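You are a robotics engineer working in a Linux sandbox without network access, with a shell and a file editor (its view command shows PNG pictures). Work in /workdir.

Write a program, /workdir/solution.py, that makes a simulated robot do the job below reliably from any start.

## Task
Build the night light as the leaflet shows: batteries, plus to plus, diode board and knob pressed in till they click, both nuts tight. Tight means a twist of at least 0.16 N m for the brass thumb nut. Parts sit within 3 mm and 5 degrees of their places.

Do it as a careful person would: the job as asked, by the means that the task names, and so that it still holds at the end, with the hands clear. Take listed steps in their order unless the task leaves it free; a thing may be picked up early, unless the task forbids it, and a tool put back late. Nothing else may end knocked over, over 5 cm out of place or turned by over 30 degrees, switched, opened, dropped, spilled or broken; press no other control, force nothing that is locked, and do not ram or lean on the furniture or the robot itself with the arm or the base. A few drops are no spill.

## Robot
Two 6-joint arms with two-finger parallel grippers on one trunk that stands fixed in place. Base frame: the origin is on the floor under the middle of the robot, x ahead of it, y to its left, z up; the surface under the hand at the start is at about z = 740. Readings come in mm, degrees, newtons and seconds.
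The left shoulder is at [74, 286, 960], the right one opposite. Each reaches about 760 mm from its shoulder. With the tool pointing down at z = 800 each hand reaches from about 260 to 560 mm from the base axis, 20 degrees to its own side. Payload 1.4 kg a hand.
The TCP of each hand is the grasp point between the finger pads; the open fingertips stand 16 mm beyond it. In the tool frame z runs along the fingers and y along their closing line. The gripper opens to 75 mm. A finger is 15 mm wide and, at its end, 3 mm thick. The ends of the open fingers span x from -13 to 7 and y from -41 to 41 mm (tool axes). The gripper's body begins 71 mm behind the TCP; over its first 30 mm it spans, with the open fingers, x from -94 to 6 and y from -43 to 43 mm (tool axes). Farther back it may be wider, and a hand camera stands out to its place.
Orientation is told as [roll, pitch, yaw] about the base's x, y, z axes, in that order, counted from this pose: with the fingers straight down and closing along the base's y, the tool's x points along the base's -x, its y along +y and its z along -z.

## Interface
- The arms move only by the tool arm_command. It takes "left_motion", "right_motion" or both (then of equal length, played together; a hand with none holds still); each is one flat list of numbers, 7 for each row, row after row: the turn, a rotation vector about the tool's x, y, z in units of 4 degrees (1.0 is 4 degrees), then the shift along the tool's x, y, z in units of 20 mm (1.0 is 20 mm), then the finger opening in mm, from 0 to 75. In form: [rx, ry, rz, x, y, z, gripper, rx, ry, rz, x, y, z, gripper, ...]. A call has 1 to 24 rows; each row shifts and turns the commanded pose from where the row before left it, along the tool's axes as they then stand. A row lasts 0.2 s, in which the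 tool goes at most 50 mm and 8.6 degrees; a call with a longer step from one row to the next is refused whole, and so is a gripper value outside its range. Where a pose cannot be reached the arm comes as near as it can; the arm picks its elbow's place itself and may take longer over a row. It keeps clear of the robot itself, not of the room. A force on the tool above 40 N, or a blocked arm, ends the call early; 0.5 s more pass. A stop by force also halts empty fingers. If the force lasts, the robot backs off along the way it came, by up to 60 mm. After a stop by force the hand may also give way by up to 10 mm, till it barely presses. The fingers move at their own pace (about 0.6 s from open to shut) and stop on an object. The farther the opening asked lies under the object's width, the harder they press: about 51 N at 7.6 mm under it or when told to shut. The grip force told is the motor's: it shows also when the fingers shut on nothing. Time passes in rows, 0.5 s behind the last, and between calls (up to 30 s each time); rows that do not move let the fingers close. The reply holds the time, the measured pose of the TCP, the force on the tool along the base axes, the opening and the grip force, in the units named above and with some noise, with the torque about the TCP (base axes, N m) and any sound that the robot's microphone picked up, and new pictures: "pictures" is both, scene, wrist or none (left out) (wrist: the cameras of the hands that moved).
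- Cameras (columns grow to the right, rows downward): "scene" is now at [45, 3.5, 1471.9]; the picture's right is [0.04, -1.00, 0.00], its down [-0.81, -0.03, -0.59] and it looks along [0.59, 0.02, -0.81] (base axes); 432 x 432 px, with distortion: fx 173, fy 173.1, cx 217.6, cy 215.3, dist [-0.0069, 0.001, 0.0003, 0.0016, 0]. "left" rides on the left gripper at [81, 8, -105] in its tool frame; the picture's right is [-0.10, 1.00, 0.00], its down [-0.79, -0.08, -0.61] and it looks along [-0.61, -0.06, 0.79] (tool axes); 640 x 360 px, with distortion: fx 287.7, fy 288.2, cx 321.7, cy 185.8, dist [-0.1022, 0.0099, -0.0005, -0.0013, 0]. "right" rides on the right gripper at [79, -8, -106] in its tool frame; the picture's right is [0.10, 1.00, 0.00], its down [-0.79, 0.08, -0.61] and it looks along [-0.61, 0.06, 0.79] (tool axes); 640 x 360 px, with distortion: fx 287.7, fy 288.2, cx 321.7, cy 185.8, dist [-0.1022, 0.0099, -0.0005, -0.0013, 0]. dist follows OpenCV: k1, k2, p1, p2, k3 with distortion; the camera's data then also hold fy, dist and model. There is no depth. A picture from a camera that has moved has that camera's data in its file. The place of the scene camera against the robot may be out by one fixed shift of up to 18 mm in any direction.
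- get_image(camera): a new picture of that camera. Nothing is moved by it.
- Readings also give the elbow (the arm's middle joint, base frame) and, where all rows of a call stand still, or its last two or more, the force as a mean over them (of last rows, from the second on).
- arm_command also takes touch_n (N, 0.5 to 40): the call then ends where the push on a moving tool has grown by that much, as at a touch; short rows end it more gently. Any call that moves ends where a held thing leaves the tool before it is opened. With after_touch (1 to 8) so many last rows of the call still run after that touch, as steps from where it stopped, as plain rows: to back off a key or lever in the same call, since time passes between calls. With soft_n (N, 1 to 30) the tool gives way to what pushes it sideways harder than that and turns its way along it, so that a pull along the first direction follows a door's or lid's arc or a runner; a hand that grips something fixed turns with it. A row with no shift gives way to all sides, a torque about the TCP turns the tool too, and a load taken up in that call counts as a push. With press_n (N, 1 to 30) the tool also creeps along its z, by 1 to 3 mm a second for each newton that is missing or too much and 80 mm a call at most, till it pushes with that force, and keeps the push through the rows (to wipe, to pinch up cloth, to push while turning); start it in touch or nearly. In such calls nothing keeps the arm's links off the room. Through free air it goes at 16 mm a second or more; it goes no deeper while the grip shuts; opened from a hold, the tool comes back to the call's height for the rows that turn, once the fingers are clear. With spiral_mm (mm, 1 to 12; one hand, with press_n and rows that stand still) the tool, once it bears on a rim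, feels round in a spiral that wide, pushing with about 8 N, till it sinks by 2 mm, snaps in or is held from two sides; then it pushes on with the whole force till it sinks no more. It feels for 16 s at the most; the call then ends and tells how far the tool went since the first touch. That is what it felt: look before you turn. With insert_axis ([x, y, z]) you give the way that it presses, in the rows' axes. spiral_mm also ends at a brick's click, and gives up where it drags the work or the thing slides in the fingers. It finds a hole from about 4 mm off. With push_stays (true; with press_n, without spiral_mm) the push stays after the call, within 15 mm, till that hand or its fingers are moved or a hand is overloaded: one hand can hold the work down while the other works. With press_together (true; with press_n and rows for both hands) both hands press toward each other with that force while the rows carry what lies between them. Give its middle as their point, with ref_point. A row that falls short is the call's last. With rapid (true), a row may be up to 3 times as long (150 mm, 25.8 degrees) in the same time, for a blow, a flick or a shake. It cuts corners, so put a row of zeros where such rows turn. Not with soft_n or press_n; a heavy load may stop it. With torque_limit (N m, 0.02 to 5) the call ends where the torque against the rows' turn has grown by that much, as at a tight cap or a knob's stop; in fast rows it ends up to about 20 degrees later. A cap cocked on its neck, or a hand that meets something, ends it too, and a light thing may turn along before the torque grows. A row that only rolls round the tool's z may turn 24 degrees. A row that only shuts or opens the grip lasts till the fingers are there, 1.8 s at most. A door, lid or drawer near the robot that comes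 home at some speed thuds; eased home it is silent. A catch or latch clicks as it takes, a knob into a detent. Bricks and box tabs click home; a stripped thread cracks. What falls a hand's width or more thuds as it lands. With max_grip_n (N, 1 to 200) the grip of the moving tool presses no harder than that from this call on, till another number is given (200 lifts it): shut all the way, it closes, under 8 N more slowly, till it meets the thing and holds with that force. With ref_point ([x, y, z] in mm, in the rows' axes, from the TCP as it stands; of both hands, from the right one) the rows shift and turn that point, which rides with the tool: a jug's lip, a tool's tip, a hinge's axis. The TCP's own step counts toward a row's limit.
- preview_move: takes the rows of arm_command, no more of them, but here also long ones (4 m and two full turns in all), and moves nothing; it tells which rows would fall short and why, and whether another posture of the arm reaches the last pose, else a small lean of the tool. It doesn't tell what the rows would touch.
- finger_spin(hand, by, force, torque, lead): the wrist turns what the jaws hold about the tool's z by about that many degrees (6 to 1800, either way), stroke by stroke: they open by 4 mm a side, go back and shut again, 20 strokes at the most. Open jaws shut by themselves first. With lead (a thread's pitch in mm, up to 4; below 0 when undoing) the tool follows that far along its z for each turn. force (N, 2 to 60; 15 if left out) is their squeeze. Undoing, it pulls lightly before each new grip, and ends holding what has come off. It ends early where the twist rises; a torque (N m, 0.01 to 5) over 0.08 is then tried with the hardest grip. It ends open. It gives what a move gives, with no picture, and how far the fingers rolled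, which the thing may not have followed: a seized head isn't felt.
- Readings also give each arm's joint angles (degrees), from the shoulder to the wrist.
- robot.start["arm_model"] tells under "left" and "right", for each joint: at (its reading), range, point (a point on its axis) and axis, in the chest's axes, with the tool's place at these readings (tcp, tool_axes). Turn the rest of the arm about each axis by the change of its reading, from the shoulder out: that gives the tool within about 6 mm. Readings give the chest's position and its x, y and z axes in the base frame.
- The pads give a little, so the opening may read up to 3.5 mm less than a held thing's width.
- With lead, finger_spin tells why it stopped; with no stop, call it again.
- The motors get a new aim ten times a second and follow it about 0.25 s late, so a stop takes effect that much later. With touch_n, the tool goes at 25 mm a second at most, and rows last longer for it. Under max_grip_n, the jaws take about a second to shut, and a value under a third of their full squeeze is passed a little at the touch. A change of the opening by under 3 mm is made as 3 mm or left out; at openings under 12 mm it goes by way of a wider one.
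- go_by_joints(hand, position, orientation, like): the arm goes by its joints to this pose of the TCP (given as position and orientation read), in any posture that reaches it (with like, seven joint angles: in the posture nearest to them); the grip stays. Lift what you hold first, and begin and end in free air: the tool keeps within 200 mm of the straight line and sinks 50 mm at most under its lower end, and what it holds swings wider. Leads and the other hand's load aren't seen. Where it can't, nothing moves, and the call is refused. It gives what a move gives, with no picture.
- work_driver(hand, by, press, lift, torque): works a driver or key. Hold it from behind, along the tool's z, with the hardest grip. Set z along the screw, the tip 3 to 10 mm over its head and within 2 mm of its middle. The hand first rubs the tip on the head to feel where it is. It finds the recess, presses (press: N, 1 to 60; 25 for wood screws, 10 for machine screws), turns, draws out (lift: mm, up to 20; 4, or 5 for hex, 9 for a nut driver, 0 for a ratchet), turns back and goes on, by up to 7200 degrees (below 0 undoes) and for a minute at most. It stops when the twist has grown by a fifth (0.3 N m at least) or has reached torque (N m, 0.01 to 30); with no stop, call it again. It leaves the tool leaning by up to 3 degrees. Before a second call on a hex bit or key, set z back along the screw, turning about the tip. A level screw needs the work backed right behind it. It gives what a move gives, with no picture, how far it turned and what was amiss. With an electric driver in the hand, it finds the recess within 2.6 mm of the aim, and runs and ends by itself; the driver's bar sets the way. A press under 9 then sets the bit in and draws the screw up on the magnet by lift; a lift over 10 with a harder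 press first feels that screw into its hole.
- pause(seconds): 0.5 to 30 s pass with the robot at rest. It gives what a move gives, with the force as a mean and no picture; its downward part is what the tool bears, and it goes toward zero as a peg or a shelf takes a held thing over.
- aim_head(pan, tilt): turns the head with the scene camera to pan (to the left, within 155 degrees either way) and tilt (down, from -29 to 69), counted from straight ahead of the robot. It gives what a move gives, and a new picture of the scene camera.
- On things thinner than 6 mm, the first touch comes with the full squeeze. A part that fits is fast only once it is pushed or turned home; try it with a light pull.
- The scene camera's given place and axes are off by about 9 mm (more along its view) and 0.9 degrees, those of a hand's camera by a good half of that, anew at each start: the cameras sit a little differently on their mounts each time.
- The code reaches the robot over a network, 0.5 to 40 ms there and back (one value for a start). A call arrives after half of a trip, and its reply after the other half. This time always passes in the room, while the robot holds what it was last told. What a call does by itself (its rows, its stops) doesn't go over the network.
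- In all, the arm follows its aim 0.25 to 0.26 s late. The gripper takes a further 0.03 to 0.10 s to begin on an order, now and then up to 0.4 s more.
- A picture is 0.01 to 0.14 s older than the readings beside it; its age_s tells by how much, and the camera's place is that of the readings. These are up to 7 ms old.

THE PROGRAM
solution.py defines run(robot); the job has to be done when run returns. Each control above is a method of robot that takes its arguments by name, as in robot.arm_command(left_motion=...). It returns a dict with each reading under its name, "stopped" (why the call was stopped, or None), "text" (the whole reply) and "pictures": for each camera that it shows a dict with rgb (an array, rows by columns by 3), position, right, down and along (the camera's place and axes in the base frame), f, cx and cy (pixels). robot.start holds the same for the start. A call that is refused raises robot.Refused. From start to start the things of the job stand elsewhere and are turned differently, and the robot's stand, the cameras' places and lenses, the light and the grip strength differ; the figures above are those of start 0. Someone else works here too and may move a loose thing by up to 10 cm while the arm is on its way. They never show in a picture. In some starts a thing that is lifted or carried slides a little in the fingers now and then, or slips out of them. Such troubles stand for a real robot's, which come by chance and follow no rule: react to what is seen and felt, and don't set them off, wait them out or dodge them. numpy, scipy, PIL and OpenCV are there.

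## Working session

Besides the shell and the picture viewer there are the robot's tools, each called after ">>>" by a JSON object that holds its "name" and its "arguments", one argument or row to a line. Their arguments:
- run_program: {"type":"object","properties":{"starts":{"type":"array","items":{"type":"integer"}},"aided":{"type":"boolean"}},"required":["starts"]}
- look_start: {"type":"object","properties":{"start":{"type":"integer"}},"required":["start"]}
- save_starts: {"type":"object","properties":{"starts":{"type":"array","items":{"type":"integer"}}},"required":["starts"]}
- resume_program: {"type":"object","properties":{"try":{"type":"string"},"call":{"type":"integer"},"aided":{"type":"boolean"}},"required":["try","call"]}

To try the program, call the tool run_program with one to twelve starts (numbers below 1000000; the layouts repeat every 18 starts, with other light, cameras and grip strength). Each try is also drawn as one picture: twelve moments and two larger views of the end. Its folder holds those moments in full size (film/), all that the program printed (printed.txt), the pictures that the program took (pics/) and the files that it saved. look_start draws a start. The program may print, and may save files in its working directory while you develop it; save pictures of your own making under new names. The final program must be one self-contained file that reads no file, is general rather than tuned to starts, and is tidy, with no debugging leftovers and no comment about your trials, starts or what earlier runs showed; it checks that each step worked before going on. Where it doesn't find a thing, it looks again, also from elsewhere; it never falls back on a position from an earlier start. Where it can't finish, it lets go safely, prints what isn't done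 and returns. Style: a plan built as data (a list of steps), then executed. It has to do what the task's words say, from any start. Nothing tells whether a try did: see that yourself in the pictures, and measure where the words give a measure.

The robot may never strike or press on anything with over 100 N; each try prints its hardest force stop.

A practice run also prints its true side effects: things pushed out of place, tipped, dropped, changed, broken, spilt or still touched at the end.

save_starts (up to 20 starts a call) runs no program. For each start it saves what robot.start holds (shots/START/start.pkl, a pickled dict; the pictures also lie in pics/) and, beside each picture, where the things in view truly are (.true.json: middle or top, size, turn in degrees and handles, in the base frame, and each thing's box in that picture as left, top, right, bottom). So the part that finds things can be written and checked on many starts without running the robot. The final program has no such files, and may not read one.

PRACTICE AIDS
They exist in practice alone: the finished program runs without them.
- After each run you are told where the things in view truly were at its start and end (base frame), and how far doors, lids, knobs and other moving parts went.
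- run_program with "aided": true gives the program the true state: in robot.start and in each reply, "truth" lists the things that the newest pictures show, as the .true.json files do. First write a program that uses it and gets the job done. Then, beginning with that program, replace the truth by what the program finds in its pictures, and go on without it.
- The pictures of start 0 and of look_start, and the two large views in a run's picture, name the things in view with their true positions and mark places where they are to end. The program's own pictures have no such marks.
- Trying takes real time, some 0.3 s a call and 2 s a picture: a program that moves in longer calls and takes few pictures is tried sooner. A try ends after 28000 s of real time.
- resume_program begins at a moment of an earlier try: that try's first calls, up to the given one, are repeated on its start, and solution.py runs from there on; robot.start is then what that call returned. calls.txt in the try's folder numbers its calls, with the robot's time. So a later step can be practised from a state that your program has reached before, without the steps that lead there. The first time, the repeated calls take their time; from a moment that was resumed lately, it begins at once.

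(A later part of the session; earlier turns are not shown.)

```bash
cd /workdir; ls runs | tail -12; for s in 31 45 107 40 43; do echo "=== $s"; awk '/== orange pane try 0/{p=1} p' runs/032_start$s/notes.txt | grep -E "^==|pane: |landed|left|TROUBLE|in hand|down" | cut -c1-210 | head -48; done
```

```text
029_start89
030_start24
030_start32
031_start24
032_start107
032_start31
032_start36
032_start38
032_start40
032_start43
032_start45
032_start48
=== 31
== orange pane try 0 call 528 t 950
  orange pane: right cost 0.0 final True gap 8.0 tool [ 1.5   0.   55.78  0.    0.    0.  ] goal [456.34 -81.68 769.59   0.08  -0.22 -66.88]
    in hand [-1.22  0.07 -2.43 -0.12  2.12 -0.24] 3.2 [-0.6, 0.6, -2.2]
    landed [0. 0.] [ 0.43 -0.38 10.64] -7.360188823357632 TRUE [ 39.58 -16.8   67.  ] yaw 0.0 tilt 1 base [456.0, -38.0, 769.0] -67.0
    down [-0.22 -0.09  0.32 -0.42 -0.17 -0.76]
  left [ 0.05 -0.17 -0.05] 0.2710032392746656 TRUE [ 39.58 -16.8   56.  ] yaw 0.0 tilt 0 base [456.0, -38.0, 769.0] -67.0
== green pane try 0 call 561 t 991
  green pane: right cost 3.5 final False gap 8.0 tool [ -4.31  -1.38  95.67 -15.64  -7.8  178.71] goal [ 557.72 -407.43  745.95   -0.26    0.35  -90.05]
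  green pane: right cost 0.0 final True gap 8.0 tool [ -1.5    0.    80.98   0.    -0.   180.  ] goal [470.16 -75.34 769.54   0.15  -0.22 -67.08]
    in hand [ 1.09 -0.04 -2.19  0.59  0.85  0.09] 3.0 [0.0, -0.3, -2.0]
    landed [0. 0.] [ 2.69  0.06 15.93] -2.0722483061394286 TRUE [42.15 -0.51 91.  ] yaw 1.0 tilt 1 base [456.0, -38.0, 769.0] -67.0
    landed [0. 0.] [-0.95 -0.25  8.62] -9.383267846060718 TRUE [39.   -0.26 83.  ] yaw 0.0 tilt 0 base [456.0, -38.0, 769.0] -67.0
    down [-2.17  3.05  0.98 -2.88  2.78 -1.24]
  left [-0.   -0.24  0.03] 0.5020554336719021 TRUE [39.   -0.26 74.  ] yaw 0.0 tilt 0 base [456.0, -38.0, 769.0] -67.0
== blue pane try 0 call 645 t 1102
  blue pane: right cost 2.8 final True gap 8.0 tool [  1.5    0.   105.46   0.     0.     0.  ] goal [484.98 -69.37 769.56   0.18  -0.23 -67.04]
    in hand [-0.35  0.11  2.02  0.11  0.09 -0.05] 3.0 [-4.9, -0.1, -0.6]
    landed [0. 0.] [-0.06 -0.36  3.19] -14.814376199813566 TRUE [39.34 15.89 94.  ] yaw 0.0 tilt 0 base [456.0, -38.0, 769.0] -67.0
    down [-0.04  0.04  0.28 -0.41 -0.12  0.12]
  left [ 0.18 -0.01  0.13] 0.3236045028743762 TRUE [39.34 15.89 91.  ] yaw 0.0 tilt 0 base [456.0, -38.0, 769.0] -67.0
=== 45
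== orange pane try 0 call 585 t 984
  orange pane: right cost 0.0 final True gap 8.0 tool [ -1.5    0.    55.78   0.    -0.   180.  ] goal [ 365.28   -7.38  769.67   -0.     -0.03 -110.84]
    in hand [-0.38 -0.03 -0.29 -0.1   1.22 -0.08] 3.2 [1.0, -0.5, -2.5]
    landed [0. 0.] [-0.33  0.39 12.14] -5.86226128212256 TRUE [ 40.63 -16.54  68.  ] yaw 0.0 tilt 1 base [393.0, 24.0, 769.0] -111.0
    down [ 0.29 -0.17  0.34  0.24 -0.15  0.75]
  left [ 0.04 -0.09 -0.08] 0.43253090480050016 TRUE [ 40.63 -16.54  56.  ] yaw 0.0 tilt 0 base [393.0, 24.0, 769.0] -111.0
== green pane try 0 call 624 t 1031
  green pane: right cost 4.1 final True gap 8.0 tool [ -1.5    0.    80.98   0.    -0.   180.  ] goal [ 378.89  -13.27  769.68    0.01   -0.04 -111.01]
    in hand [-1.05  0.23 -1.23  0.51  1.69 -0.13] 2.9 [1.0, -0.4, -1.7]
    landed [0. 0.] [-0.67  0.21 10.05] -7.947272407909779 TRUE [40.49  0.55 84.  ] yaw 0.0 tilt 0 base [393.0, 24.0, 769.0] -111.0
    down [-0.14 -2.14 -0.7  -0.46 -2.    1.07]
  left [ 0.06  0.06 -0.  ] 0.17534374477968687 TRUE [40.85 -0.39 74.  ] yaw 0.0 tilt 0 base [393.0, 24.0, 769.0] -111.0
== blue pane try 0 call 664 t 1080
  blue pane: right cost 4.3 final False gap 8.0 tool [  1.5   -1.42 129.24   5.    -0.    -0.  ] goal [ 509.54 -228.89  746.11   -0.22   -0.09  -89.92]
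  blue pane: right cost 3.0 final True gap 8.0 tool [  9.35  -0.   106.41  15.69  -0.   179.32] goal [ 393.55  -18.89  769.7     0.01   -0.06 -110.91]
    in hand [ 0.75  0.12  0.07  0.25  0.26 -0.14] 3.2 [0.4, 0.5, -1.4]
    landed [0. 0.] [-0.27 -0.15 11.3 ] -6.704745284310249 TRUE [ 40.14  15.41 102.  ] yaw 0.0 tilt 0 base [393.0, 24.0, 769.0] -111.0
    down [0.29 0.85 0.73 0.03 0.95 0.32]
  left [-0.17 -0.3   0.09] 0.23145168222815446 TRUE [40.14 15.41 91.  ] yaw 0.0 tilt 0 base [393.0, 24.0, 769.0] -111.0
=== 107
== orange pane try 0 call 639 t 1141
  orange pane: right cost 0.0 final True gap 8.0 tool [ 1.5   0.   55.78  0.    0.    0.  ] goal [376.3   23.8  769.58  -0.05  -0.04 116.11]
    in hand [-1.61  0.16 -0.87 -0.32  0.73  0.08] 3.2 [-0.1, -0.3, -2.4]
    landed [0. 0.] [-0.44 -3.12 23.18] 5.184642945514341 TRUE [ 40.88 -18.83  75.  ] yaw 0.0 tilt 2 base [380.0, -19.0, 769.0] 116.0
    landed [0. 0.] [ 0.17 -2.67 22.83] 4.825655254482584 TRUE [ 40.88 -18.83  75.  ] yaw 1.0 tilt 1 base [380.0, -19.0, 769.0] 116.0
    landed [1.5 0. ] [-1.21  0.15 12.03] -5.966046798832664 TRUE [ 39.96 -16.15  64.  ] yaw 0.0 tilt 1 base [380.0, -19.0, 769.0] 116.0
    down [ 0.54 -1.2   5.37  0.51 -1.23  4.31]
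    landed [-1.5  0. ] [-1.19  0.35 16.96] -1.0386140982230216 TRUE [ 39.96 -16.15  69.  ] yaw 0.0 tilt 1 base [380.0, -19.0, 769.0] 116.0
    landed [0.  0.6] [ 0.08 -2.41 23.18] 5.181463455747874 TRUE [ 40.88 -18.83  75.  ] yaw 1.0 tilt 2 base [380.0, -19.0, 769.0] 116.0
    landed [ 0.  -0.6] [-0.55  0.34 20.53] 2.5322652829161854 TRUE [ 39.96 -16.15  72.  ] yaw 0.0 tilt 2 base [380.0, -19.0, 769.0] 116.0
    landed [3. 0.] [ 1.06 -2.93 23.26] 5.261711220615624 TRUE [ 41.78 -19.27  75.  ] yaw -1.0 tilt 2 base [380.0, -19.0, 769.0] 116.0
    landed [-3.  0.] [-3.69 -2.78 22.63] 4.625657124876923 TRUE [ 37.31 -19.31  74.  ] yaw 1.0 tilt 1 base [380.0, -19.0, 769.0] 116.0
    landed [0. 0.] [ 1.06 -3.8  23.14] 5.143576059859768 TRUE [ 41.34 -20.17  75.  ] yaw 0.0 tilt 1 base [380.0, -19.0, 769.0] 116.0
TROUBLE call 887: the orange pane does not find its way into its place
== orange pane try 1 call 887 t 1404
    landed [0. 0.] [ 0.69  0.34 20.62] 2.6151379406075677 TRUE [ 40.86 -16.59  73.  ] yaw -1.0 tilt 2 base [380.0, -19.0, 769.0] 116.0
    landed [0. 0.] [-1.18 -0.05 10.69] -7.3136085125324115 TRUE [ 39.96 -16.15  62.  ] yaw 0.0 tilt 1 base [380.0, -19.0, 769.0] 116.0
    down [ 0.64 -1.39  5.64  0.48 -1.5   3.63]
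    landed [1.5 0. ] [-0.3  -3.67 23.02] 5.019277709315318 TRUE [ 40.45 -19.73  75.  ] yaw 0.0 tilt 2 base [380.0, -19.0, 769.0] 116.0
    landed [-1.5  0. ] [-1.09  0.2  13.99] -4.011601498743104 TRUE [ 39.96 -16.15  66.  ] yaw 0.0 tilt 2 base [380.0, -19.0, 769.0] 116.0
    down [ 0.55 -1.2   5.18  0.49 -1.23  4.14]
    landed [0.  0.6] [-1.16  0.42 14.15] -3.8488368855325206 TRUE [ 39.96 -16.15  66.  ] yaw 0.0 tilt 1 base [380.0, -19.0, 769.0] 116.0
    down [ 0.66 -1.22  5.07  0.4  -1.36  3.71]
  left [0.19 0.02 0.03] 0.23765229768468366 TRUE [ 39.96 -16.15  56.  ] yaw 0.0 tilt 0 base [380.0, -19.0, 769.0] 116.0
== green pane try 0 call 1054 t 1587
  green pane: right cost 0.6 final True gap 8.0 tool [ 1.5   0.   80.98  0.    0.    0.  ] goal [362.55  16.33 769.53  -0.13  -0.13 115.85]
    in hand [-0.17  0.38 -0.22 -0.28 -0.16 -0.02] 3.0 [-0.4, -0.7, -2.2]
    landed [0. 0.] [ 0.86  0.35 13.97] -4.0346349029644415 TRUE [39.81 -0.5  88.  ] yaw 0.0 tilt 0 base [380.0, -19.0, 769.0] 116.0
    down [-0.47  0.44 -0.08 -0.31  0.52 -0.54]
  left [0.1  0.17 0.09] 0.4948180471864559 TRUE [39.81 -0.5  74.  ] yaw 0.0 tilt 0 base [380.0, -19.0, 769.0] 116.0
== blue pane try 0 call 1086 t 1635
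  blue pane: right cost 1.2 final True gap 8.0 tool [  1.5    0.   105.46   0.     0.     0.  ] goal [347.74   9.42 769.48  -0.14  -0.14 116.03]
    in hand [ 0.11 -0.29  0.49  0.63 -0.26  0.41] 3.0 [0.4, 0.3, -2.4]
    landed [0. 0.] [0.25 0.17 8.89] -9.111409589414777 TRUE [ 40.99  15.61 100.  ] yaw 0.0 tilt 1 base [380.0, -19.0, 769.0] 116.0
    down [-0.29  0.56  0.32 -0.29  0.56  0.34]
  left [0.19 0.41 0.07] 0.47350157938459486 TRUE [40.09 16.05 91.  ] yaw 0.0 tilt 0 base [380.0, -19.0, 769.0] 116.0
=== 40
== orange pane try 0 call 699 t 1176
  orange pane: right cost 2.5 final True gap 8.0 tool [ -1.35   0.    56.73   0.   -10.     0.  ] goal [343.48 114.53 769.82  -0.02  -0.02  89.76]
    in hand [ 2.62  0.03  1.65 -0.14  0.69 -0.01] 3.4 [-0.4, -0.3, -1.7]
    landed [0. 0.] [-0.92 -0.72 15.9 ] -2.099775144381553 TRUE [ 38. -17.  74.] yaw 0.0 tilt 1 base [327.0, 75.0, 769.0] 90.0
    landed [0. 0.] [ 0.41 -0.09 15.55] -2.4497234449262777 TRUE [ 40. -17.  73.] yaw 0.0 tilt 0 base [327.0, 75.0, 769.0] 90.0
    landed [1.5 0. ] [ 0.9   1.38 16.19] -1.8093159634487819 TRUE [ 42. -15.  74.] yaw 1.0 tilt 1 base [327.0, 75.0, 769.0] 90.0
    landed [-1.5  0. ] [ 0.75 -0.21 15.05] -2.9482039377217433 TRUE [ 40. -17.  73.] yaw 0.0 tilt 0 base [327.0, 75.0, 769.0] 90.0
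    landed [0.  0.6] [0.78 0.01 9.85] -8.149026238870348 TRUE [ 40. -17.  67.] yaw 0.0 tilt 1 base [327.0, 75.0, 769.0] 90.0
    down [ 0.17  0.71 -0.9   0.42  0.71 -0.44]
  left [0.21 0.2  0.08] 0.34597417849448775 TRUE [ 40. -17.  56.] yaw 0.0 tilt 0 base [327.0, 75.0, 769.0] 90.0
== green pane try 0 call 849 t 1331
  green pane: right cost 1.5 final True gap 8.0 tool [ -1.35   0.    81.93   0.   -10.     0.  ] goal [328.43 116.91 769.78  -0.    -0.01  89.95]
    in hand [ 2.86 -0.    1.58  0.1   0.67 -0.1 ] 2.9 [0.8, 0.3, -2.6]
    landed [0. 0.] [ 2.09 -3.55 16.5 ] -1.4996695855292472 TRUE [42. -3. 92.] yaw 0.0 tilt 1 base [327.0, 75.0, 769.0] 90.0
    landed [0. 0.] [-1.58 -0.06 14.81] -3.192154521418203 TRUE [39. -1. 90.] yaw 0.0 tilt 2 base [327.0, 75.0, 769.0] 90.0
    down [ 0.22 -1.81 15.22  0.24 -1.81 15.12]
    landed [1.5 0. ] [-1.01 -0.36 15.02] -2.9785341770849953 TRUE [39. -1. 91.] yaw 0.0 tilt 1 base [327.0, 75.0, 769.0] 90.0
    landed [-1.5  0. ] [-2.78 -0.11 15.14] -2.86315072003633 TRUE [37.  0. 91.] yaw 0.0 tilt 2 base [327.0, 75.0, 769.0] 90.0
    landed [0.  0.6] [-1.5  -0.04 14.8 ] -3.1976719956492587 TRUE [38.  0. 91.] yaw 0.0 tilt 1 base [327.0, 75.0, 769.0] 90.0
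    down [ 0.27 -1.99 14.9   0.21 -1.99 14.85]
    landed [ 0.  -0.6] [ 1.07 -0.06  5.4 ] -12.601889572505499 TRUE [41. -1. 81.] yaw 0.0 tilt 1 base [327.0, 75.0, 769.0] 90.0
    down [-0.11  0.9  -1.29  0.08  0.89 -0.97]
  left [-0.02 -0.13 -0.01] 0.02415443702226063 TRUE [40.  0. 74.] yaw 0.0 tilt 0 base [327.0, 75.0, 769.0] 90.0
== blue pane try 0 call 1044 t 1557
  blue pane: right cost 4.5 final True gap 8.0 tool [ -9.35   0.   106.41   0.   -10.     0.  ] goal [312.47 116.8  769.68   0.01  -0.01  89.88]
    in hand [ 3.48  0.    6.1   0.4  -0.4   0.23] 3.1 [-5.9, -2.0, -1.8]
    landed [0. 0.] [ 0.11 -2.54 22.43] 4.430625017869673 TRUE [ 43.  13. 109.] yaw 0.0 tilt 1 base [327.0, 75.0, 769.0] 90.0
    landed [0. 0.] [ 5.12 -1.09 22.73] 4.7321337846126 TRUE [ 45.  15. 109.] yaw 0.0 tilt 0 base [327.0, 75.0, 769.0] 90.0
    landed [1.5 0. ] [ 0.49 -0.77 22.82] 4.817116482834265 TRUE [ 44.  14. 109.] yaw 0.0 tilt 0 base [327.0, 75.0, 769.0] 90.0
    landed [-1.5  0. ] [ 0.   -1.09 22.2 ] 4.202358761086842 TRUE [ 42.  15. 109.] yaw 0.0 tilt 1 base [327.0, 75.0, 769.0] 90.0
    landed [0.  0.6] [-0.06 -0.76 22.52] 4.521692222971936 TRUE [ 42.  15. 109.] yaw 0.0 tilt 0 base [327.0, 75.0, 769.0] 90.0
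    landed [ 0.  -0.6] [ 4.27 -0.44 21.87] 3.868055678059889 TRUE [ 47.  15. 109.] yaw 0.0 tilt 1 base [327.0, 75.0, 769.0] 90.0
    landed [3. 0.] [12.02 -0.03 22.12] 4.120383496960429 TRUE [ 49.  16. 108.] yaw 0.0 tilt 2 base [327.0, 75.0, 769.0] 90.0
    landed [-3.  0.] [ 0.38 -4.46 23.55] 5.553051052270419 TRUE [ 39.  12. 111.] yaw 2.0 tilt 2 base [327.0, 75.0, 769.0] 90.0
    landed [0. 0.] [-1.36 -0.09  9.31] -8.68716572880139 TRUE [41. 15. 95.] yaw 0.0 tilt 1 base [327.0, 75.0, 769.0] 90.0
    down [ 0.41 -0.75  4.28  0.62 -0.75  4.1 ]
  left [ 0.1  -0.16  0.02] 0.0210915195931697 TRUE [40. 15. 91.] yaw 0.0 tilt 0 base [327.0, 75.0, 769.0] 90.0
=== 43
== orange pane try 0 call 685 t 1117
  orange pane: right cost 3.5 final True gap 8.0 tool [  6.85  -0.    57.05  46.59  -0.   173.87] goal [405.96 141.56 769.65  -0.06   0.06 -90.93]
    in hand [ 1.12  0.01 -0.01  0.03  0.31 -0.  ] 3.2 [0.6, -0.7, -1.4]
    landed [0. 0.] [-0.31  0.13  3.76] -14.24034931844055 TRUE [ 39.29 -16.32  60.  ] yaw 0.0 tilt 0 base [423.0, 178.0, 769.0] -91.0
    down [ 0.33  0.57  0.14  0.15  0.57 -0.07]
  left [-0.17 -0.03  0.02] 0.2951739410889903 TRUE [ 39.29 -16.32  56.  ] yaw -1.0 tilt 0 base [423.0, 178.0, 769.0] -91.0
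== green pane try 0 call 733 t 1174
  green pane: right cost 4.5 final False gap 8.0 tool [ 1.5  -2.55 95.1   9.   -0.   -0.  ] goal [ 559.19 -206.09  746.2    -0.17   -0.05  -89.91]
  green pane: right cost 5.2 final True gap 8.0 tool [ 14.85  -0.    82.25  46.59  -0.   173.87] goal [420.91 139.55 769.67  -0.08   0.09 -91.28]
    in hand [-0.6   0.07 -0.03  0.17 -0.18  0.09] 3.0 [1.2, 0.1, -2.1]
    landed [0. 0.] [-2.36  2.03 18.01] 0.008147194211645115 TRUE [39.98  1.7  92.  ] yaw -1.0 tilt 0 base [423.0, 178.0, 769.0] -91.0
    landed [0. 0.] [-4.76  0.1  16.56] -1.4352682691234548 TRUE [37.01 -0.35 91.  ] yaw -1.0 tilt 1 base [423.0, 178.0, 769.0] -91.0
    landed [1.5 0. ] [ 1.15  0.63 17.34] -0.6573723577825348 TRUE [41.99  0.73 92.  ] yaw -1.0 tilt 0 base [423.0, 178.0, 769.0] -91.0
    landed [-1.5  0. ] [-1.56 -0.05  2.31] -15.694379399064061 TRUE [41.01 -0.28 76.  ] yaw 0.0 tilt 2 base [423.0, 178.0, 769.0] -91.0
    down [-0.09  0.77 -0.4  -0.16  0.77 -0.21]
  left [-0.11 -0.01  0.08] 0.20449476902263256 TRUE [39.01 -0.32 74.  ] yaw 0.0 tilt 0 base [423.0, 178.0, 769.0] -91.0
== blue pane try 0 call 891 t 1362
  blue pane: right cost 10.6 final True gap 8.0 tool [ 17.33  -0.   106.08  61.56  -0.   169.14] goal [437.75 138.98 769.64  -0.09   0.11 -91.2 ]
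    in hand [ 0.71  0.06  0.16  0.08  1.31 -0.17] 3.0 [0.5, 0.9, -2.5]
    landed [0. 0.] [-1.3  -0.42  6.67] -11.327741820605567 TRUE [38.71 16.68 95.  ] yaw 0.0 tilt 2 base [423.0, 178.0, 769.0] -91.0
    down [-0.49  2.73  2.68 -0.19  2.73  2.01]
  left [ 0.1  -0.24 -0.17] 0.4773496638537177 TRUE [39.73 15.7  91.  ] yaw 0.0 tilt 0 base [423.0, 178.0, 769.0] -91.0
```

```bash
cd /workdir; for d in runs/029* runs/03*; do echo "=== $d: carries $(grep -c 'in hand' $d/notes.txt)"; grep -B3 -E "TROUBLE.*(stopped short|left the hand|does not sit)" $d/notes.txt | grep -E "TROUBLE|in hand" | cut -c1-200; done; ls runs/032_start48; cat runs/032_start48/printed.txt | head -30
```

```text
=== runs/029_start20: carries 1
TROUBLE call 42: the right arm has stopped short: out of reach
TROUBLE call 59: the left arm has stopped short: out of reach
TROUBLE call 94: the right arm has stopped short: out of reach
TROUBLE call 122: the left arm has stopped short: out of reach
=== runs/029_start22: carries 5
=== runs/029_start27: carries 9
=== runs/029_start89: carries 9
=== runs/030_start24: carries 14
=== runs/030_start32: carries 16
    in hand [-0.15 -0.15  0.89 -0.59  0.27 -0.35] 57.2 [0.0, -0.1, -2.9]
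TROUBLE call 707: the left arm has stopped short: stopped in row 4 (left hand): the held thing left the tool; the commanded pose is now the measured one
TROUBLE call 1161: the right arm has stopped short: stopped in row 7 (right hand): the arm was blocked; the commanded pose is now the measured one
TROUBLE call 1226: the right arm does not reach that far
TROUBLE call 1229: the right arm has stopped short: stopped in row 7 (right hand): the held thing left the tool; the commanded pose is now the measured one
=== runs/031_start24: carries 8
TROUBLE call 88: the walnut frame does not sit in the hand as it should
=== runs/032_start107: carries 15
TROUBLE call 510: the right arm has stopped short: out of reach
TROUBLE call 527: the right arm has stopped short: out of reach
TROUBLE call 544: the right arm has stopped short: out of reach
=== runs/032_start31: carries 14
TROUBLE call 257: the right arm has stopped short: stopped in row 5 (right hand): the held thing left the tool; the commanded pose is now the measured one
=== runs/032_start36: carries 18
=== runs/032_start38: carries 6
=== runs/032_start40: carries 16
=== runs/032_start43: carries 18
    in hand [-0.66 -0.02  0.85 -0.03 -0.22  0.31] 57.7 [-0.1, 0.1, -9.1]
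TROUBLE call 49: the left arm has stopped short: stopped in row 12 (left hand): the held thing left the tool; the commanded pose is now the measured one
    in hand [-2.02  0.   -0.22 -0.03  1.04 -0.32] 13.1 [-0.1, -0.2, -2.0]
TROUBLE call 98: the left arm has stopped short: stopped in row 11 (left hand): the held thing left the tool; the commanded pose is now the measured one
TROUBLE call 309: the top plate has left the hand
=== runs/032_start45: carries 15
=== runs/032_start48: carries 5
    in hand [ 0.45 -0.01 -0.51 -0.15 -0.28 -0.06] 41.3 [0.6, 0.5, -3.0]
TROUBLE call 126: the right arm has stopped short: stopped in row 19 (right hand): the held thing left the tool; the commanded pose is now the measured one
    in hand [-0.1  -0.02  0.19 -0.21 -0.36  0.15] 41.3 [-0.4, -1.4, -2.8]
TROUBLE call 145: the right arm has stopped short: stopped in row 22 (right hand): the held thing left the tool; the commanded pose is now the measured one
calls.txt
film
film.png
log.pkl
notes.txt
pics
printed.txt
snaps.pkl
solution.py
diode board: the right arm has stopped short: stopped in row 19 (right hand): the held thing left the tool; the commanded pose is now the measured one
diode board: the right arm has stopped short: stopped in row 22 (right hand): the held thing left the tool; the commanded pose is now the measured one
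diode board: the diode board is nowhere to be seen
Not done: diode board; walnut frame; white frame; top plate; first nut; second nut; knob; orange pane; green pane; blue pane
```

```bash
cd /workdir; cat tools/lg.py tools/rs.py tools/ovl.py tools/pics.py tools/build.sh tools/sm.sh; head -c 1500 runs/032_start48/calls.txt
```

```text
# lg.py run a b : calls with joint readings
from core import *
d=glob.glob('/workdir/runs/'+sys.argv[1]+'*')[0]; L=pickle.load(open(d+'/log.pkl','rb'))
for i in range(int(sys.argv[2]),int(sys.argv[3])+1):
    n,kw,r=L[i]
    if isinstance(r,str): print(i,n,'REFUSED',r[:200]); continue
    side=kw.get('hand') or kw.get('camera') or ('left' if 'left_motion' in kw else 'right')
    if n=='get_image': print(i,n); continue
    q=joints_for(1 if side=='left' else -1,read_pose(r,side))
    print(i,side[0],n[:3],len(kw.get(side+'_motion',[]))//7,'t%.0f'%r['time_s'],q,np.array(r[side+'_position']).round(1),r[side+'_ft_force'],r[side+'_opening'],[l[:260] for l in r['text'].split('\n') if not l.startswith(('left','right','time','chest','head'))] or '')
from core import *
import core, io, contextlib as _c
Z=open('/workdir/src/z_debug.py').read(); ZS=Z[Z.index('SNAPS = {}'):Z.index('class Recorder')]
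def rundir(run): return glob.glob('/workdir/runs/'+run+'*')[0]
def from_snap(run,stop,hook=None,verbose=False):
    """replays the run's own code from the last snapshot before stop; returns globals, bench"""
    d=rundir(run); G={'__name__':'sol','_pickle':pickle}; exec(compile(open(d+'/solution.py').read().split('# ---- development only')[0],'sol','exec'),G); exec(ZS,G)
    for l in open(d+'/solution.py'):
        if l.startswith('PLAN[:]'): exec(l,G)
    G['note']=(lambda *a:print(*a,file=sys.stderr)) if verbose else (lambda *a:None); G['CALLS']=[0]; G['sounds']=lambda a:''; G['snapshot']=lambda *a:None
    G['truth']=lambda b,a,p:(a.reply.get('pictures') or a.play([a.command],picture=True)) and '' if b.robot.log[0][2].get('truth') else ''
    if hook: hook(G)
    start,snaps=pickle.load(open(d+'/snaps.pkl','rb')); notes=open(d+'/notes.txt').read()
    import re; firsts=[int(x) for x in re.findall(r'try 0 call (\d+)',notes)]
    call=max(c for c in snaps if c<stop and c in firsts); R=Replay(d,stop); R.n=call
    b,left=G['restore'](R,G['unpack'](start),snaps[call])
    try:
        with _c.redirect_stdout(io.StringIO()): G['execute'](b,list(G['PLAN'])[-left:])
    except EndOfLog: pass
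    return G,b,R
def current(run,call):
    """bench of the current source at a snapshot"""
    d=rundir(run); G=vars(core); G['_pickle']=pickle; exec(ZS,G); start,snaps=pickle.load(open(d+'/snaps.pkl','rb')); R=Replay(d); R.n=call
    return G['restore'](R,G['unpack'](start),snaps[call])[0],R
def feed(b,R,to):
    """gives the arms the logged readings up to a call"""
    while R.n<to:
        R.n+=1; n,kw,r=R.log[R.n]
        if isinstance(r,str): continue
        side=kw.get('hand') or kw.get('camera') or ('left' if 'left_motion' in kw else 'right'); a=b.arms[side=='right']
        if n=='get_image': a.reply['pictures']=R.get(R.n)['pictures']
        else: a.reply=R.get(R.n); a.take_reading(a.reply)
    return a
# ovl.py run cols scale crop|- call... : replays the run's own solution and draws the belief after the looks at these calls
from rs import *
run,cols,sc=sys.argv[1],int(sys.argv[2]),float(sys.argv[3]); crop=None if sys.argv[4]=='-' else [int(x) for x in sys.argv[4].split(',')]
calls=[int(a) for a in sys.argv[5:]]; ims={}
def hook(G):
    tr=G['View'].track
    def track(v,thing,*a,**k):
        r=tr(v,thing,*a,**k); n=v.source.robot.n
        if n in calls:
            o=overlay(v,[t for t in v.things if t.known],sc,crop); cv2.putText(o,str(n),(2,12),0,.45,(255,0,0),1); ims[n]=o
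        return r
    G['View'].track=track
for n in sorted(calls)[::-1]:
    if n not in ims: from_snap(run,n,hook)
save('/workdir/view/a.png',grid([ims[n] for n in calls if n in ims],cols))
# pics.py run cols scale crop(x0,y0,x1,y1|-) idx...   montage of logged pictures by call index
from core import *
R=Replay(glob.glob('/workdir/runs/'+sys.argv[1]+'*')[0]); cols=int(sys.argv[2]); sc=float(sys.argv[3]); crop=[0,0,640,360] if sys.argv[4]=='-' else [int(x) for x in sys.argv[4].split(',')]
have=[i for i,l in enumerate(R.log) if not isinstance(l[2],str) and l[2]['pictures']]; out=[]
for a in sys.argv[5:]:
    idx=[i for i in have if int(a.split(':')[0])<=i<=int(a.split(':')[1])] if ':' in a else [min(have,key=lambda i:abs(i-int(a)))]
    for i in idx:
        for k,p in R.get(i)['pictures'].items():
            o=cv2.resize(p['rgb'][crop[1]:crop[3],crop[0]:crop[2]],None,fx=sc,fy=sc,interpolation=cv2.INTER_CUBIC if sc>1 else cv2.INTER_AREA)
            o=(255*(o/255.)**.8).astype(np.uint8); cv2.putText(o,f'{i}{k[0]}',(2,12),0,.45,(255,0,0),1); out.append(o)
save('/workdir/view/a.png',grid(out,cols))
#!/bin/bash
# build.sh dev|final
cd /workdir
if [ "$1" = final ]; then cat src/m[1-9]*.py | grep -v '# dbg$' > solution.py; else cat src/m[1-9]*.py src/z_debug.py > solution.py; fi
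python3 -m py_compile solution.py && wc -l solution.py
#!/bin/bash
# sm.sh run : one line per step
for d in /workdir/runs/$1*; do echo "## $d"; python3 - $d/notes.txt <<'P'
import sys,re
cur=None
def out():
    if cur: print(cur['h'],'|',' '.join(cur['m']),'| lands',cur['l'],'strokes' if cur['s'] else '',cur['s'] or '','F' if cur['f'] else '',cur['f'] or '',cur['t'])
for l in open(sys.argv[1]):
    if l.startswith('=='): out(); m=re.match(r'== (\w+ ?\w*).* try (\d+) call (\d+) t (\d+)',l); cur=dict(h=f'{m[1]}#{m[2]} c{m[3]} t{m[4]}',m=[],l=0,s=0,f=0,t='')
    elif m:=re.match(r'  ([\w ]+): (left|right) cost ([\d.]+) final (\w)',l): cur['m'].append(('B:' if m[1]=='base' else '')+m[2][0]+str(round(float(m[3])))+('' if m[4]=='T' else '>'))
    elif 'landed' in l: cur['l']+=1
    elif 'stroke' in l: cur['s']+=1
    elif re.match(r'    \[\d+\] .* False',l): cur['f']+=1
    elif l.startswith('TROUBLE') or l.startswith('Traceback') or 'Error' in l: cur['t']+=l.strip()[:110]
    elif l.startswith('cpu'): cur['t']+=' '+l[:8]
out()
P
done
1 0.8 s go_by_joints
2 2.4 s arm_command
3 3.1 s go_by_joints
4 7.1 s arm_command
5 7.9 s go_by_joints
6 10.7 s arm_command
7 11.5 s go_by_joints
8 16.1 s arm_command
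9 16.8 s go_by_joints
10 20.2 s arm_command
11 21.0 s go_by_joints
12 26.3 s arm_command
13 27.1 s arm_command
14 27.9 s go_by_joints
15 30.4 s arm_command
16 31.2 s go_by_joints
17 34.0 s arm_command
18 34.8 s go_by_joints
19 37.1 s arm_command
20 37.9 s go_by_joints
21 42.8 s arm_command
22 43.6 s go_by_joints
23 44.7 s arm_command
24 45.6 s go_by_joints
25 48.4 s arm_command
26 49.2 s go_by_joints
27 53.5 s arm_command
28 54.3 s go_by_joints
29 57.7 s arm_command
30 58.5 s go_by_joints
31 63.8 s arm_command
32 64.5 s arm_command
33 65.3 s go_by_joints
34 67.9 s arm_command
35 68.7 s go_by_joints
36 71.6 s arm_command
37 72.4 s go_by_joints
38 74.8 s arm_command
39 105.5 s go_by_joints
40 110.5 s arm_command
41 111.2 s go_by_joints
42 116.1 s arm_command
43 118.5 s arm_command
44 120.2 s arm_command
45 121.6 s arm_command
46 122.5 s arm_command
47 124.1 s arm_command
48 124.9 s go_by_joints
49 128.5 s arm_command
50 129.9 s arm_command
51 131.2 s arm_command
52 132.1 s arm_command
53 133.3 s arm_command
54 134.8 s arm_command
55 136.6 s go_by_joints
56 142.0 s arm_command
57 144.9 s arm_command
58 147.0 s arm_command
59 148.6 s arm_command
60 149.5 s arm_command
61 150.4 s arm_command
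62 152.0 s arm_command
63 152.9 s go_by_joints
64 156.7 s arm_command
65 158.8 s arm_command
66 158.8 s get_image
67 160.2 s ar
```

```bash
cd /workdir/tools; python3 lg.py 032_start43 45 50 | cut -c1-260; echo; python3 lg.py 032_start43 95 99| cut -c1-260; echo; python3 lg.py 032_start43 303 310| cut -c1-260; echo; python3 lg.py 032_start48 123 127| cut -c1-260; echo;  python3 lg.py 032_start48 142 146| cut -c1-260; echo; python3 lg.py 032_start31 253 258| cut -c1-260; echo; python3 lg.py 030_start32 703 708| cut -c1-260
```

```text
45 l arm 2 t117 [ 21.5   58.89  65.54  57.06  88.07 -28.22] [472.2 154.  767.6] [-3.8, 0.7, 1.1] 57.7 
46 l arm 2 t118 [ 21.5   58.89  65.54  57.06  88.07 -28.22] [472.2 154.  767.6] [-4.0, -0.2, 0.6] 57.7 
47 l arm 5 t119 [ 21.45  58.63  63.    61.37  88.21 -28.25] [469.8 155.8 781.5] [-0.1, 0.1, -9.1] 57.7 
48 l go_ 0 t120 [ 21.45  58.41  63.02  61.35  88.2  -28.25] [470.4 155.5 783. ] [0.8, 0.3, -8.9] 57.7 
49 l arm 18 t124 [16.51 46.39 79.52 53.92 86.8  41.76] [444.7 145.8 808.5] [-0.7, -0.4, -0.3] 0.0 ['stopped in row 12 (left hand): the held thing left the tool; the commanded pose is now the measured one']
50 l arm 2 t125 [16.55 46.42 79.46 54.02 86.88 41.7 ] [444.5 145.8 808.5] [-0.3, 0.0, 0.8] 8.1 

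95 l arm 2 t204 [43.75 55.63 71.13 45.12 90.78 16.68] [386.8 -27.2 766.5] [-1.0, 1.3, 0.1] 13.1 
96 l arm 5 t206 [43.75 53.62 68.95 49.95 90.79 16.6 ] [385.8 -26.1 791.4] [-0.1, -0.2, -2.0] 13.1 
97 l go_ 0 t206 [43.73 53.6  68.95 49.96 90.8  16.68] [385.9 -26.  791.5] [0.5, 0.4, -1.3] 13.1 
98 l arm 15 t209 [15.42 48.48 67.71 55.38 92.96 23.65] [500.5 169.1 836.4] [-0.6, 0.3, -2.4] 0.0 ['stopped in row 11 (left hand): the held thing left the tool; the commanded pose is now the measured one']
99 l arm 2 t210 [15.43 48.59 67.68 55.48 92.88 23.67] [499.9 168.9 835.7] [0.5, 0.4, -0.5] 8.1 

303 l go_ 0 t523 [21.54 36.24 94.57 49.64 88.29 32.35] [385.9 140.7 819. ] [-0.3, -0.2, -2.4] 66.0 
304 l arm 15 t526 [-18.89  55.8   58.57  66.87  89.8   70.5 ] [514.9 411.2 822.2] [-4.5, -0.8, 0.3] 74.1 
305 l arm 7 t529 [-18.32  55.5   66.68  59.11  88.95  71.76] [508.6 401.3 790.7] [3.8, 1.7, -0.3] 74.1 
306 l arm 4 t531 [-18.18  57.    67.8   56.22  88.55  71.2 ] [509.8 399.5 774.3] [0.7, 0.0, 0.6] 74.1 
307 l arm 2 t532 [-18.2   56.87  67.86  56.16  88.61  71.28] [510.1 399.9 775. ] [1.0, 1.0, 1.0] 57.3 
308 l arm 2 t533 [-18.2   56.87  67.86  56.16  88.61  71.28] [510.1 399.9 775. ] [1.6, 0.8, 0.0] 57.3 
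309 l arm 5 t534 [-18.2   54.84  66.32  60.27  88.59  71.17] [507.8 399.1 797.8] [-0.3, 0.0, -2.4] 48.8 
310 l arm 2 t536 [-18.24  54.88  65.94  60.61  88.59  71.22] [508.3 399.6 799.1] [0.1, -0.6, -1.1] 56.6 

123 r arm 2 t243 [-16.18  19.01 138.13  27.45  92.96  98.57] [ 303.7 -334.4  765.1] [-0.3, 0.2, -0.3] 41.3 
124 r arm 5 t245 [-17.07  13.95 136.18  34.    92.98  97.65] [ 305.5 -338.9  791.5] [0.6, 0.5, -3.0] 41.3 
125 r go_ 0 t246 [-17.09  14.   136.1   34.13  92.97  97.64] [ 305.4 -338.9  791.6] [1.0, 1.3, -3.5] 41.3 
126 r arm 24 t251 [20.32 31.35 89.36 55.85 89.56 38.78] [ 405.2 -141.4  870.2] [0.0, -0.1, 0.9] 0.0 ['stopped in row 19 (right hand): the held thing left the tool; the commanded pose is now the measured one']
127 r arm 2 t252 [20.33 31.36 89.35 55.86 89.56 38.8 ] [ 405.2 -141.3  870.2] [0.2, -0.7, -0.6] 8.0 

142 r arm 2 t290 [ 20.59  24.21 126.66  14.76 101.78  65.06] [ 379.1 -174.7  774.1] [0.7, 1.1, 0.1] 41.3 
143 r arm 5 t291 [ 21.08  19.09 126.24  20.7  101.85  65.84] [ 372.3 -174.1  800. ] [-0.4, -1.4, -2.8] 41.3 
144 r go_ 0 t292 [ 21.03  19.1  126.2   20.77 101.75  65.81] [ 372.3 -174.1  800.1] [0.0, -0.5, -2.8] 41.3 
145 r arm 23 t297 [49.68 54.05 63.14 53.37 86.79 -8.3 ] [365.4  64.5 812.1] [-0.1, 0.4, 0.7] 0.0 ['stopped in row 22 (right hand): the held thing left the tool; the commanded pose is now the measured one']
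146 r arm 2 t298 [49.62 54.04 63.02 53.29 86.85 -8.36] [366.6  64.8 812.7] [0.7, -0.8, 1.5] 8.0 

253 r arm 7 t500 [-16.78  53.58  70.74  52.41  91.09 -17.06] [ 476.9 -442.5  786.1] [-0.4, 0.2, 1.3] 39.5 
254 r arm 5 t502 [-16.83  56.32  70.96  50.24  90.6  -16.91] [ 476.3 -441.1  764. ] [0.2, -0.1, 1.5] 39.5 
255 r arm 2 t503 [-16.79  56.07  71.14  50.22  90.57 -16.98] [ 476.3 -440.8  765.2] [-0.8, 0.8, 0.1] 22.4 
256 r arm 2 t503 [-16.79  56.07  71.14  50.22  90.57 -16.98] [ 476.3 -440.8  765.2] [0.0, -0.2, -0.1] 22.4 
257 r arm 5 t505 [-16.39  53.98  68.49  54.84  90.66 -16.47] [ 479.6 -438.4  792.5] [-1.2, -0.3, -1.9] 0.0 ['stopped in row 5 (right hand): the held thing left the tool; the commanded pose is now the measured one']
258 r arm 2 t506 [-16.49  54.08  68.6   54.72  90.69 -16.58] [ 478.9 -439.2  791.3] [0.1, 0.8, -0.1] 8.0 

703 l arm 2 t1049 [-27.96  40.28  99.38  41.72  92.69  61.6 ] [399.7 445.4 772.1] [-0.1, 0.8, -0.1] 57.2 
704 l arm 2 t1050 [-27.96  40.28  99.38  41.72  92.69  61.6 ] [399.7 445.4 772.1] [0.2, -0.3, -0.1] 57.2 
705 l arm 5 t1052 [-27.87  37.36  97.96  46.39  92.74  61.71] [398.9 444.4 796.6] [0.0, -0.1, -2.9] 57.2 
706 l go_ 0 t1053 [-27.87  37.33  97.94  46.44  92.74  61.71] [398.9 444.4 796.9] [0.0, -0.9, -2.8] 57.2 
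707 l arm 24 t1055 [-22.55  32.66  97.25  51.41  92.53  64.11] [408.6 409.9 829.7] [0.2, 0.7, 1.0] 0.0 ['stopped in row 4 (left hand): the held thing left the tool; the commanded pose is now the measured one']
708 l arm 2 t1056 [-22.55  32.62  97.33  51.34  92.62  64.21] [408.5 410.1 829.6] [0.7, -0.3, 0.3] 7.9 
```

```bash
cd /workdir; ./tools/sm.sh 032 | cut -c1-190
```

```text
## /workdir/runs/032_start107
first battery#0 c0 t0 | B:l0 r10> r2 | lands 1     
second battery#0 c104 t210 | r14> r2 | lands 1     
diode board#0 c153 t283 | r0 | lands 1     
walnut frame#0 c185 t340 | l1 | lands 1     
white frame#0 c220 t407 | l1 | lands 2     
top plate#0 c272 t481 | l2 | lands 1     
first nut#0 c306 t542 | r2 | lands 1 strokes 12   
second nut#0 c410 t724 | r1 | lands 1 strokes 12   TROUBLE call 510: the right arm has stopped short: out of reach
second nut#1 c510 t898 |  | lands 0 strokes 2   TROUBLE call 527: the right arm has stopped short: out of reach
second nut#2 c527 t920 |  | lands 0 strokes 2   TROUBLE call 544: the right arm has stopped short: out of reach
second nut#3 c544 t944 |  | lands 0 strokes 2   
knob#0 c601 t1077 | l0 | lands 1     
orange pane#0 c639 t1141 | r0 | lands 9     TROUBLE call 887: the orange pane does not find its way into its place
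orange pane#1 c887 t1404 |  | lands 5     
green pane#0 c1054 t1587 | r1 | lands 1     
blue pane#0 c1086 t1635 | r1 | lands 1   F 2  cpu 317.
## /workdir/runs/032_start31
first battery#0 c0 t0 | r2 | lands 1   F 1 
second battery#0 c62 t138 | r2 | lands 1     
diode board#0 c90 t185 | r0 | lands 1     
walnut frame#0 c125 t240 | l1 | lands 1     
white frame#0 c151 t295 | l4 | lands 0     TROUBLE call 153: the white frame has been moved
white frame#1 c153 t310 | l15> | lands 0     TROUBLE call 156: the left arm does not reach that far
white frame#2 c156 t327 | l16> l1 | lands 1     
top plate#0 c208 t416 | l2 | lands 1     
first nut#0 c248 t480 | r0 | lands 0     TROUBLE call 257: the right arm has stopped short: stopped in row 5 (right hand): the held thing left the tool
first nut#1 c257 t505 | r0 | lands 1 strokes 12   
second nut#0 c373 t696 | r17> l0 | lands 1 strokes 11   
knob#0 c492 t900 | r2 | lands 1     
orange pane#0 c528 t950 | r0 | lands 1     
green pane#0 c561 t991 | r4> r0 | lands 2     
blue pane#0 c645 t1102 | r3 | lands 1      cpu 325.
## /workdir/runs/032_start36
first battery#0 c0 t0 | r2 | lands 1     
second battery#0 c70 t143 | B:l0 r2 | lands 1     
diode board#0 c114 t227 | r0 | lands 1     
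walnut frame#0 c150 t285 | l1 | lands 2     
white frame#0 c205 t366 | l15> l1 | lands 1     
top plate#0 c253 t449 | B:r5 l2 | lands 1     
first nut#0 c307 t538 | r0 | lands 8 strokes 11   
second nut#0 c513 t804 | B:l0 r13> l0 | lands 1 strokes 11   
knob#0 c641 t1019 | r0 | lands 1     
orange pane#0 c668 t1061 | B:l0 r0 | lands 1     
green pane#0 c727 t1143 | r5> r4 | lands 2     
blue pane#0 c796 t1242 | r8 | lands 9   F 3 TROUBLE call 1086: the blue pane does not find its way into its place
blue pane#1 c1086 t1539 |  | lands 6   F 1 TROUBLE call 1270: the blue pane does not find its way into its place
blue pane#2 c1270 t1740 |  | lands 9   F 4 TROUBLE call 1556: the blue pane does not find its way into its place
blue pane#3 c1556 t2030 |  | lands 9   F 2 TROUBLE call 1879: the blue pane does not find its way into its place
blue pane#4 c1879 t2385 |  | lands 9     TROUBLE call 2158: the blue pane does not find its way into its place
blue pane#5 c2158 t2650 |  | lands 9   F 1 TROUBLE call 2434: the blue pane does not find its way into its place
blue pane#6 c2434 t2910 |  | lands 9   F 4 TROUBLE call 2747: the blue pane does not find its way into its place cpu 371.
## /workdir/runs/032_start38
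first battery#0 c0 t0 | B:l0 r10> r2 | lands 1   F 1 
second battery#0 c96 t209 | r10> l2 | lands 1     
diode board#0 c143 t297 | r7 | lands 1     
walnut frame#0 c185 t359 |  | lands 0     TROUBLE call 185: no arm can take the walnut frame to its place
walnut frame#1 c185 t359 |  | lands 0     TROUBLE call 186: no arm can take the walnut frame to its place
walnut frame#2 c186 t370 |  | lands 0     TROUBLE call 187: no arm can take the walnut frame to its place
walnut frame#3 c187 t381 |  | lands 0   F 2 TROUBLE call 226: no arm can take the walnut frame to its place
walnut frame#4 c226 t466 |  | lands 0     TROUBLE call 226: no arm can take the walnut frame to its place
walnut frame#5 c226 t466 |  | lands 0     TROUBLE call 226: no arm can take the walnut frame to its place
walnut frame#6 c226 t466 |  | lands 0   F 2 TROUBLE call 264: no arm can take the walnut frame to its place cpu 398.
## /workdir/runs/032_start40
first battery#0 c0 t0 | B:l0 r10> | lands 0     TROUBLE call 63: the fingers have not closed on the battery
first battery#1 c63 t153 | l10> | lands 0     TROUBLE call 82: the fingers have not closed on the battery
first battery#2 c82 t201 | r10> l2 | lands 1     
second battery#0 c144 t310 | r2 | lands 2     
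diode board#0 c204 t387 | r1 | lands 2     
walnut frame#0 c260 t462 | l1 | lands 1     
white frame#0 c293 t520 | l16> | lands 0   F 1 TROUBLE call 309: the white frame does not lie where it was put
white frame#1 c309 t557 | l1 | lands 1     
top plate#0 c349 t632 | l2 | lands 2     
first nut#0 c412 t721 | r8> l0 | lands 1 strokes 11   
second nut#0 c529 t910 | r0 | lands 1 strokes 11   
knob#0 c623 t1073 | r0 | lands 0   F 1 TROUBLE call 626: the knob is not where it was
knob#1 c626 t1085 | r0 | lands 2     
orange pane#0 c699 t1176 | r2 | lands 5   F 1 
green pane#0 c849 t1331 | r2 | lands 6     
blue pane#0 c1044 t1557 | r4 | lands 9      cpu 340.
## /workdir/runs/032_start43
first battery#0 c0 t0 | B:l0 | lands 0     TROUBLE call 49: the left arm has stopped short: stopped in row 12 (left hand): the held thing left the tool; 
first battery#1 c49 t124 | l3 | lands 1     
second battery#0 c89 t189 | l2 | lands 0     TROUBLE call 98: the left arm has stopped short: stopped in row 11 (left hand): the held thing left the tool; 
second battery#1 c98 t209 | l4 | lands 1     
diode board#0 c140 t279 | r4 | lands 3     
walnut frame#0 c212 t374 | l1 | lands 1     
white frame#0 c247 t432 | l20> l1 | lands 1     
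top plate#0 c302 t518 | l2 | lands 0     TROUBLE call 309: the top plate has left the hand
top plate#1 c309 t534 | l5 | lands 1     
first nut#0 c346 t598 | B:l38> | lands 0     TROUBLE call 362: no arm can take the base to its place
first nut#1 c362 t623 | l4 | lands 3     TROUBLE call 439: the nut does not find its way into its place
first nut#2 c439 t725 | l0 | lands 1 strokes 11   
second nut#0 c544 t890 | r8> l0 | lands 1 strokes 11   
knob#0 c656 t1074 | l0 | lands 1     
orange pane#0 c685 t1117 | r4 | lands 1   F 1 
green pane#0 c733 t1174 | r4> r5 | lands 4     
blue pane#0 c891 t1362 | r11 | lands 1      cpu 294.
## /workdir/runs/032_start45
first battery#0 c0 t0 | r3 | lands 1     
second battery#0 c73 t156 | r9> l2 | lands 1     
diode board#0 c125 t239 | r0 | lands 1     
walnut frame#0 c162 t298 | l1 | lands 1   F 1 
white frame#0 c204 t368 | l16> | lands 0   F 1 TROUBLE call 207: the white frame is not where it was
white frame#1 c207 t382 | l16> l1 | lands 1   F 1 
top plate#0 c266 t485 | l2 | lands 3     
first nut#0 c337 t574 | r0 | lands 1 strokes 11   
second nut#0 c435 t736 | r10> l1 | lands 1 strokes 11   
knob#0 c551 t928 | r0 | lands 1     
orange pane#0 c585 t984 | r0 | lands 1     
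green pane#0 c624 t1031 | r4 | lands 1     
blue pane#0 c664 t1080 | r4> r3 | lands 1      cpu 269.
## /workdir/runs/032_start48
first battery#0 c0 t0 | B:l0 l2 | lands 1     
second battery#0 c81 t175 | l2 | lands 1     
diode board#0 c115 t222 | r1 | lands 0     TROUBLE call 126: the right arm has stopped short: stopped in row 19 (right hand): the held thing left the too
diode board#1 c126 t251 | r1 | lands 0     TROUBLE call 145: the right arm has stopped short: stopped in row 22 (right hand): the held thing left the too
diode board#2 c145 t297 |  | lands 0     TROUBLE call 231: the diode board is nowhere to be seen
diode board#3 c231 t506 |  | lands 0      cpu 444.
```

```bash
cd /workdir; for d in runs/029* runs/030* runs/032*; do echo "=== $d"; grep -E "^==|slip (1|0.25)|in hand" $d/notes.txt | awk '/in hand/{h=$0; next} /^==/{s=$0; h=""; next} h!=""{print s " |" $0}' | grep -v "\] base" | grep -v "pane board" | cut -c1-120 | head -20; done
```

```text
=== runs/029_start20
=== runs/029_start22
=== runs/029_start27
== walnut frame try 0 call 140 t 278 |    [149] walnut frame True 0.73/184/1.9 slip 1 
== walnut frame try 0 call 140 t 278 |    [151] walnut frame True 0.77/196/3.4 slip 0.25 
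=== runs/029_start89
=== runs/030_start24
== walnut frame try 0 call 156 t 291 |    [171] walnut frame True 0.78/208/2.8 slip 0.25 
== walnut frame try 0 call 156 t 291 |    [187] walnut frame True 0.61/165/1.1 slip 1 
== white frame try 0 call 190 t 352 |    [220] white frame True 0.95/136/1.5 slip 0.25 
== top plate try 0 call 223 t 411 |    [250] top plate True 0.96/291/0.8 slip 0.25 
== top plate try 0 call 223 t 411 |    [253] top plate True 0.96/277/1.0 slip 0.25 
== green pane try 0 call 785 t 1245 |    [801] green pane True 0.57/17/3.1 slip 0.25 
== green pane try 0 call 785 t 1245 |    [816] green pane True 0.62/20/2.4 slip 1 
== green pane try 0 call 785 t 1245 |    [839] green pane True 0.86/25/2.2 slip 1 
== green pane try 0 call 785 t 1245 |    [874] green pane True 0.55/16/3.5 slip 0.25 
== green pane try 0 call 785 t 1245 |    [942] green pane True 1.00/16/3.0 slip 1 
=== runs/030_start32
== walnut frame try 0 call 415 t 603 |    [438] walnut frame True 0.58/153/0.6 slip 1 
== walnut frame try 1 call 614 t 900 |    [639] walnut frame True 0.68/177/1.2 slip 0.25 
== walnut frame try 1 call 614 t 900 |    [643] walnut frame True 0.68/183/1.0 slip 0.25 
== walnut frame try 1 call 614 t 900 |    [648] walnut frame True 0.73/192/0.8 slip 0.25 
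== green pane try 2 call 1059 t 1646 |    [1087] green pane True 0.69/25/3.5 slip 0.25 
== green pane try 2 call 1059 t 1646 |    [1115] green pane True 0.86/31/2.8 slip 0.25 
== green pane try 2 call 1059 t 1646 |    [1122] green pane True 0.74/25/1.7 slip 0.25 
== green pane try 2 call 1059 t 1646 |    [1128] green pane True 0.94/33/1.5 slip 1 
== green pane try 2 call 1059 t 1646 |    [1143] green pane True 0.75/24/2.1 slip 1 
== green pane try 2 call 1059 t 1646 |    [1152] green pane True 0.56/22/3.5 slip 1 
=== runs/032_start107
== first battery, plus to plus try 0 call 0 t 0 |    [61] battery True 0.92/69/2.8 slip 1 
== first battery, plus to plus try 0 call 0 t 0 |    [67] battery True 0.76/32/3.8 slip 0.25 
== first battery, plus to plus try 0 call 0 t 0 |    [69] battery True 0.83/34/1.4 slip 1 
== diode board try 0 call 153 t 283 |    [164] diode board True 0.89/102/0.8 slip 0.25 
== walnut frame try 0 call 185 t 340 |    [200] walnut frame True 0.78/221/2.2 slip 0.25 
== walnut frame try 0 call 185 t 340 |    [217] walnut frame True 0.72/192/1.3 slip 0.25 
=== runs/032_start31
== first battery, plus to plus try 0 call 0 t 0 |    [62] battery True 0.85/50/1.1 slip 0.25 
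== walnut frame try 0 call 125 t 240 |    [148] walnut frame True 0.67/159/1.0 slip 0.25 
=== runs/032_start36
== walnut frame try 0 call 150 t 285 |    [172] walnut frame True 0.78/202/1.1 slip 0.25 
== white frame try 0 call 205 t 366 |    [250] white frame True 0.70/113/3.1 slip 0.25 
=== runs/032_start38
== first battery, plus to plus try 0 call 0 t 0 |    [64] battery True 0.87/45/4.5 slip 0.25 
== first battery, plus to plus try 0 call 0 t 0 |    [74] battery True 0.76/56/4.6 slip 0.25 
== first battery, plus to plus try 0 call 0 t 0 |    [75] battery True 0.84/62/3.1 slip 0.25 
== first battery, plus to plus try 0 call 0 t 0 |    [80] battery True 0.98/50/4.6 slip 0.25 
=== runs/032_start40
== first battery, plus to plus try 2 call 82 t 201 |    [144] battery True 0.90/60/0.5 slip 1 
=== runs/032_start43
== diode board try 0 call 140 t 279 |    [173] diode board True 0.97/113/0.7 slip 0.25 
== top plate try 1 call 309 t 534 |    [328] top plate True 0.86/235/1.6 slip 0.25 
=== runs/032_start45
== walnut frame try 0 call 162 t 298 |    [182] walnut frame True 0.84/216/2.1 slip 0.25 
=== runs/032_start48
```

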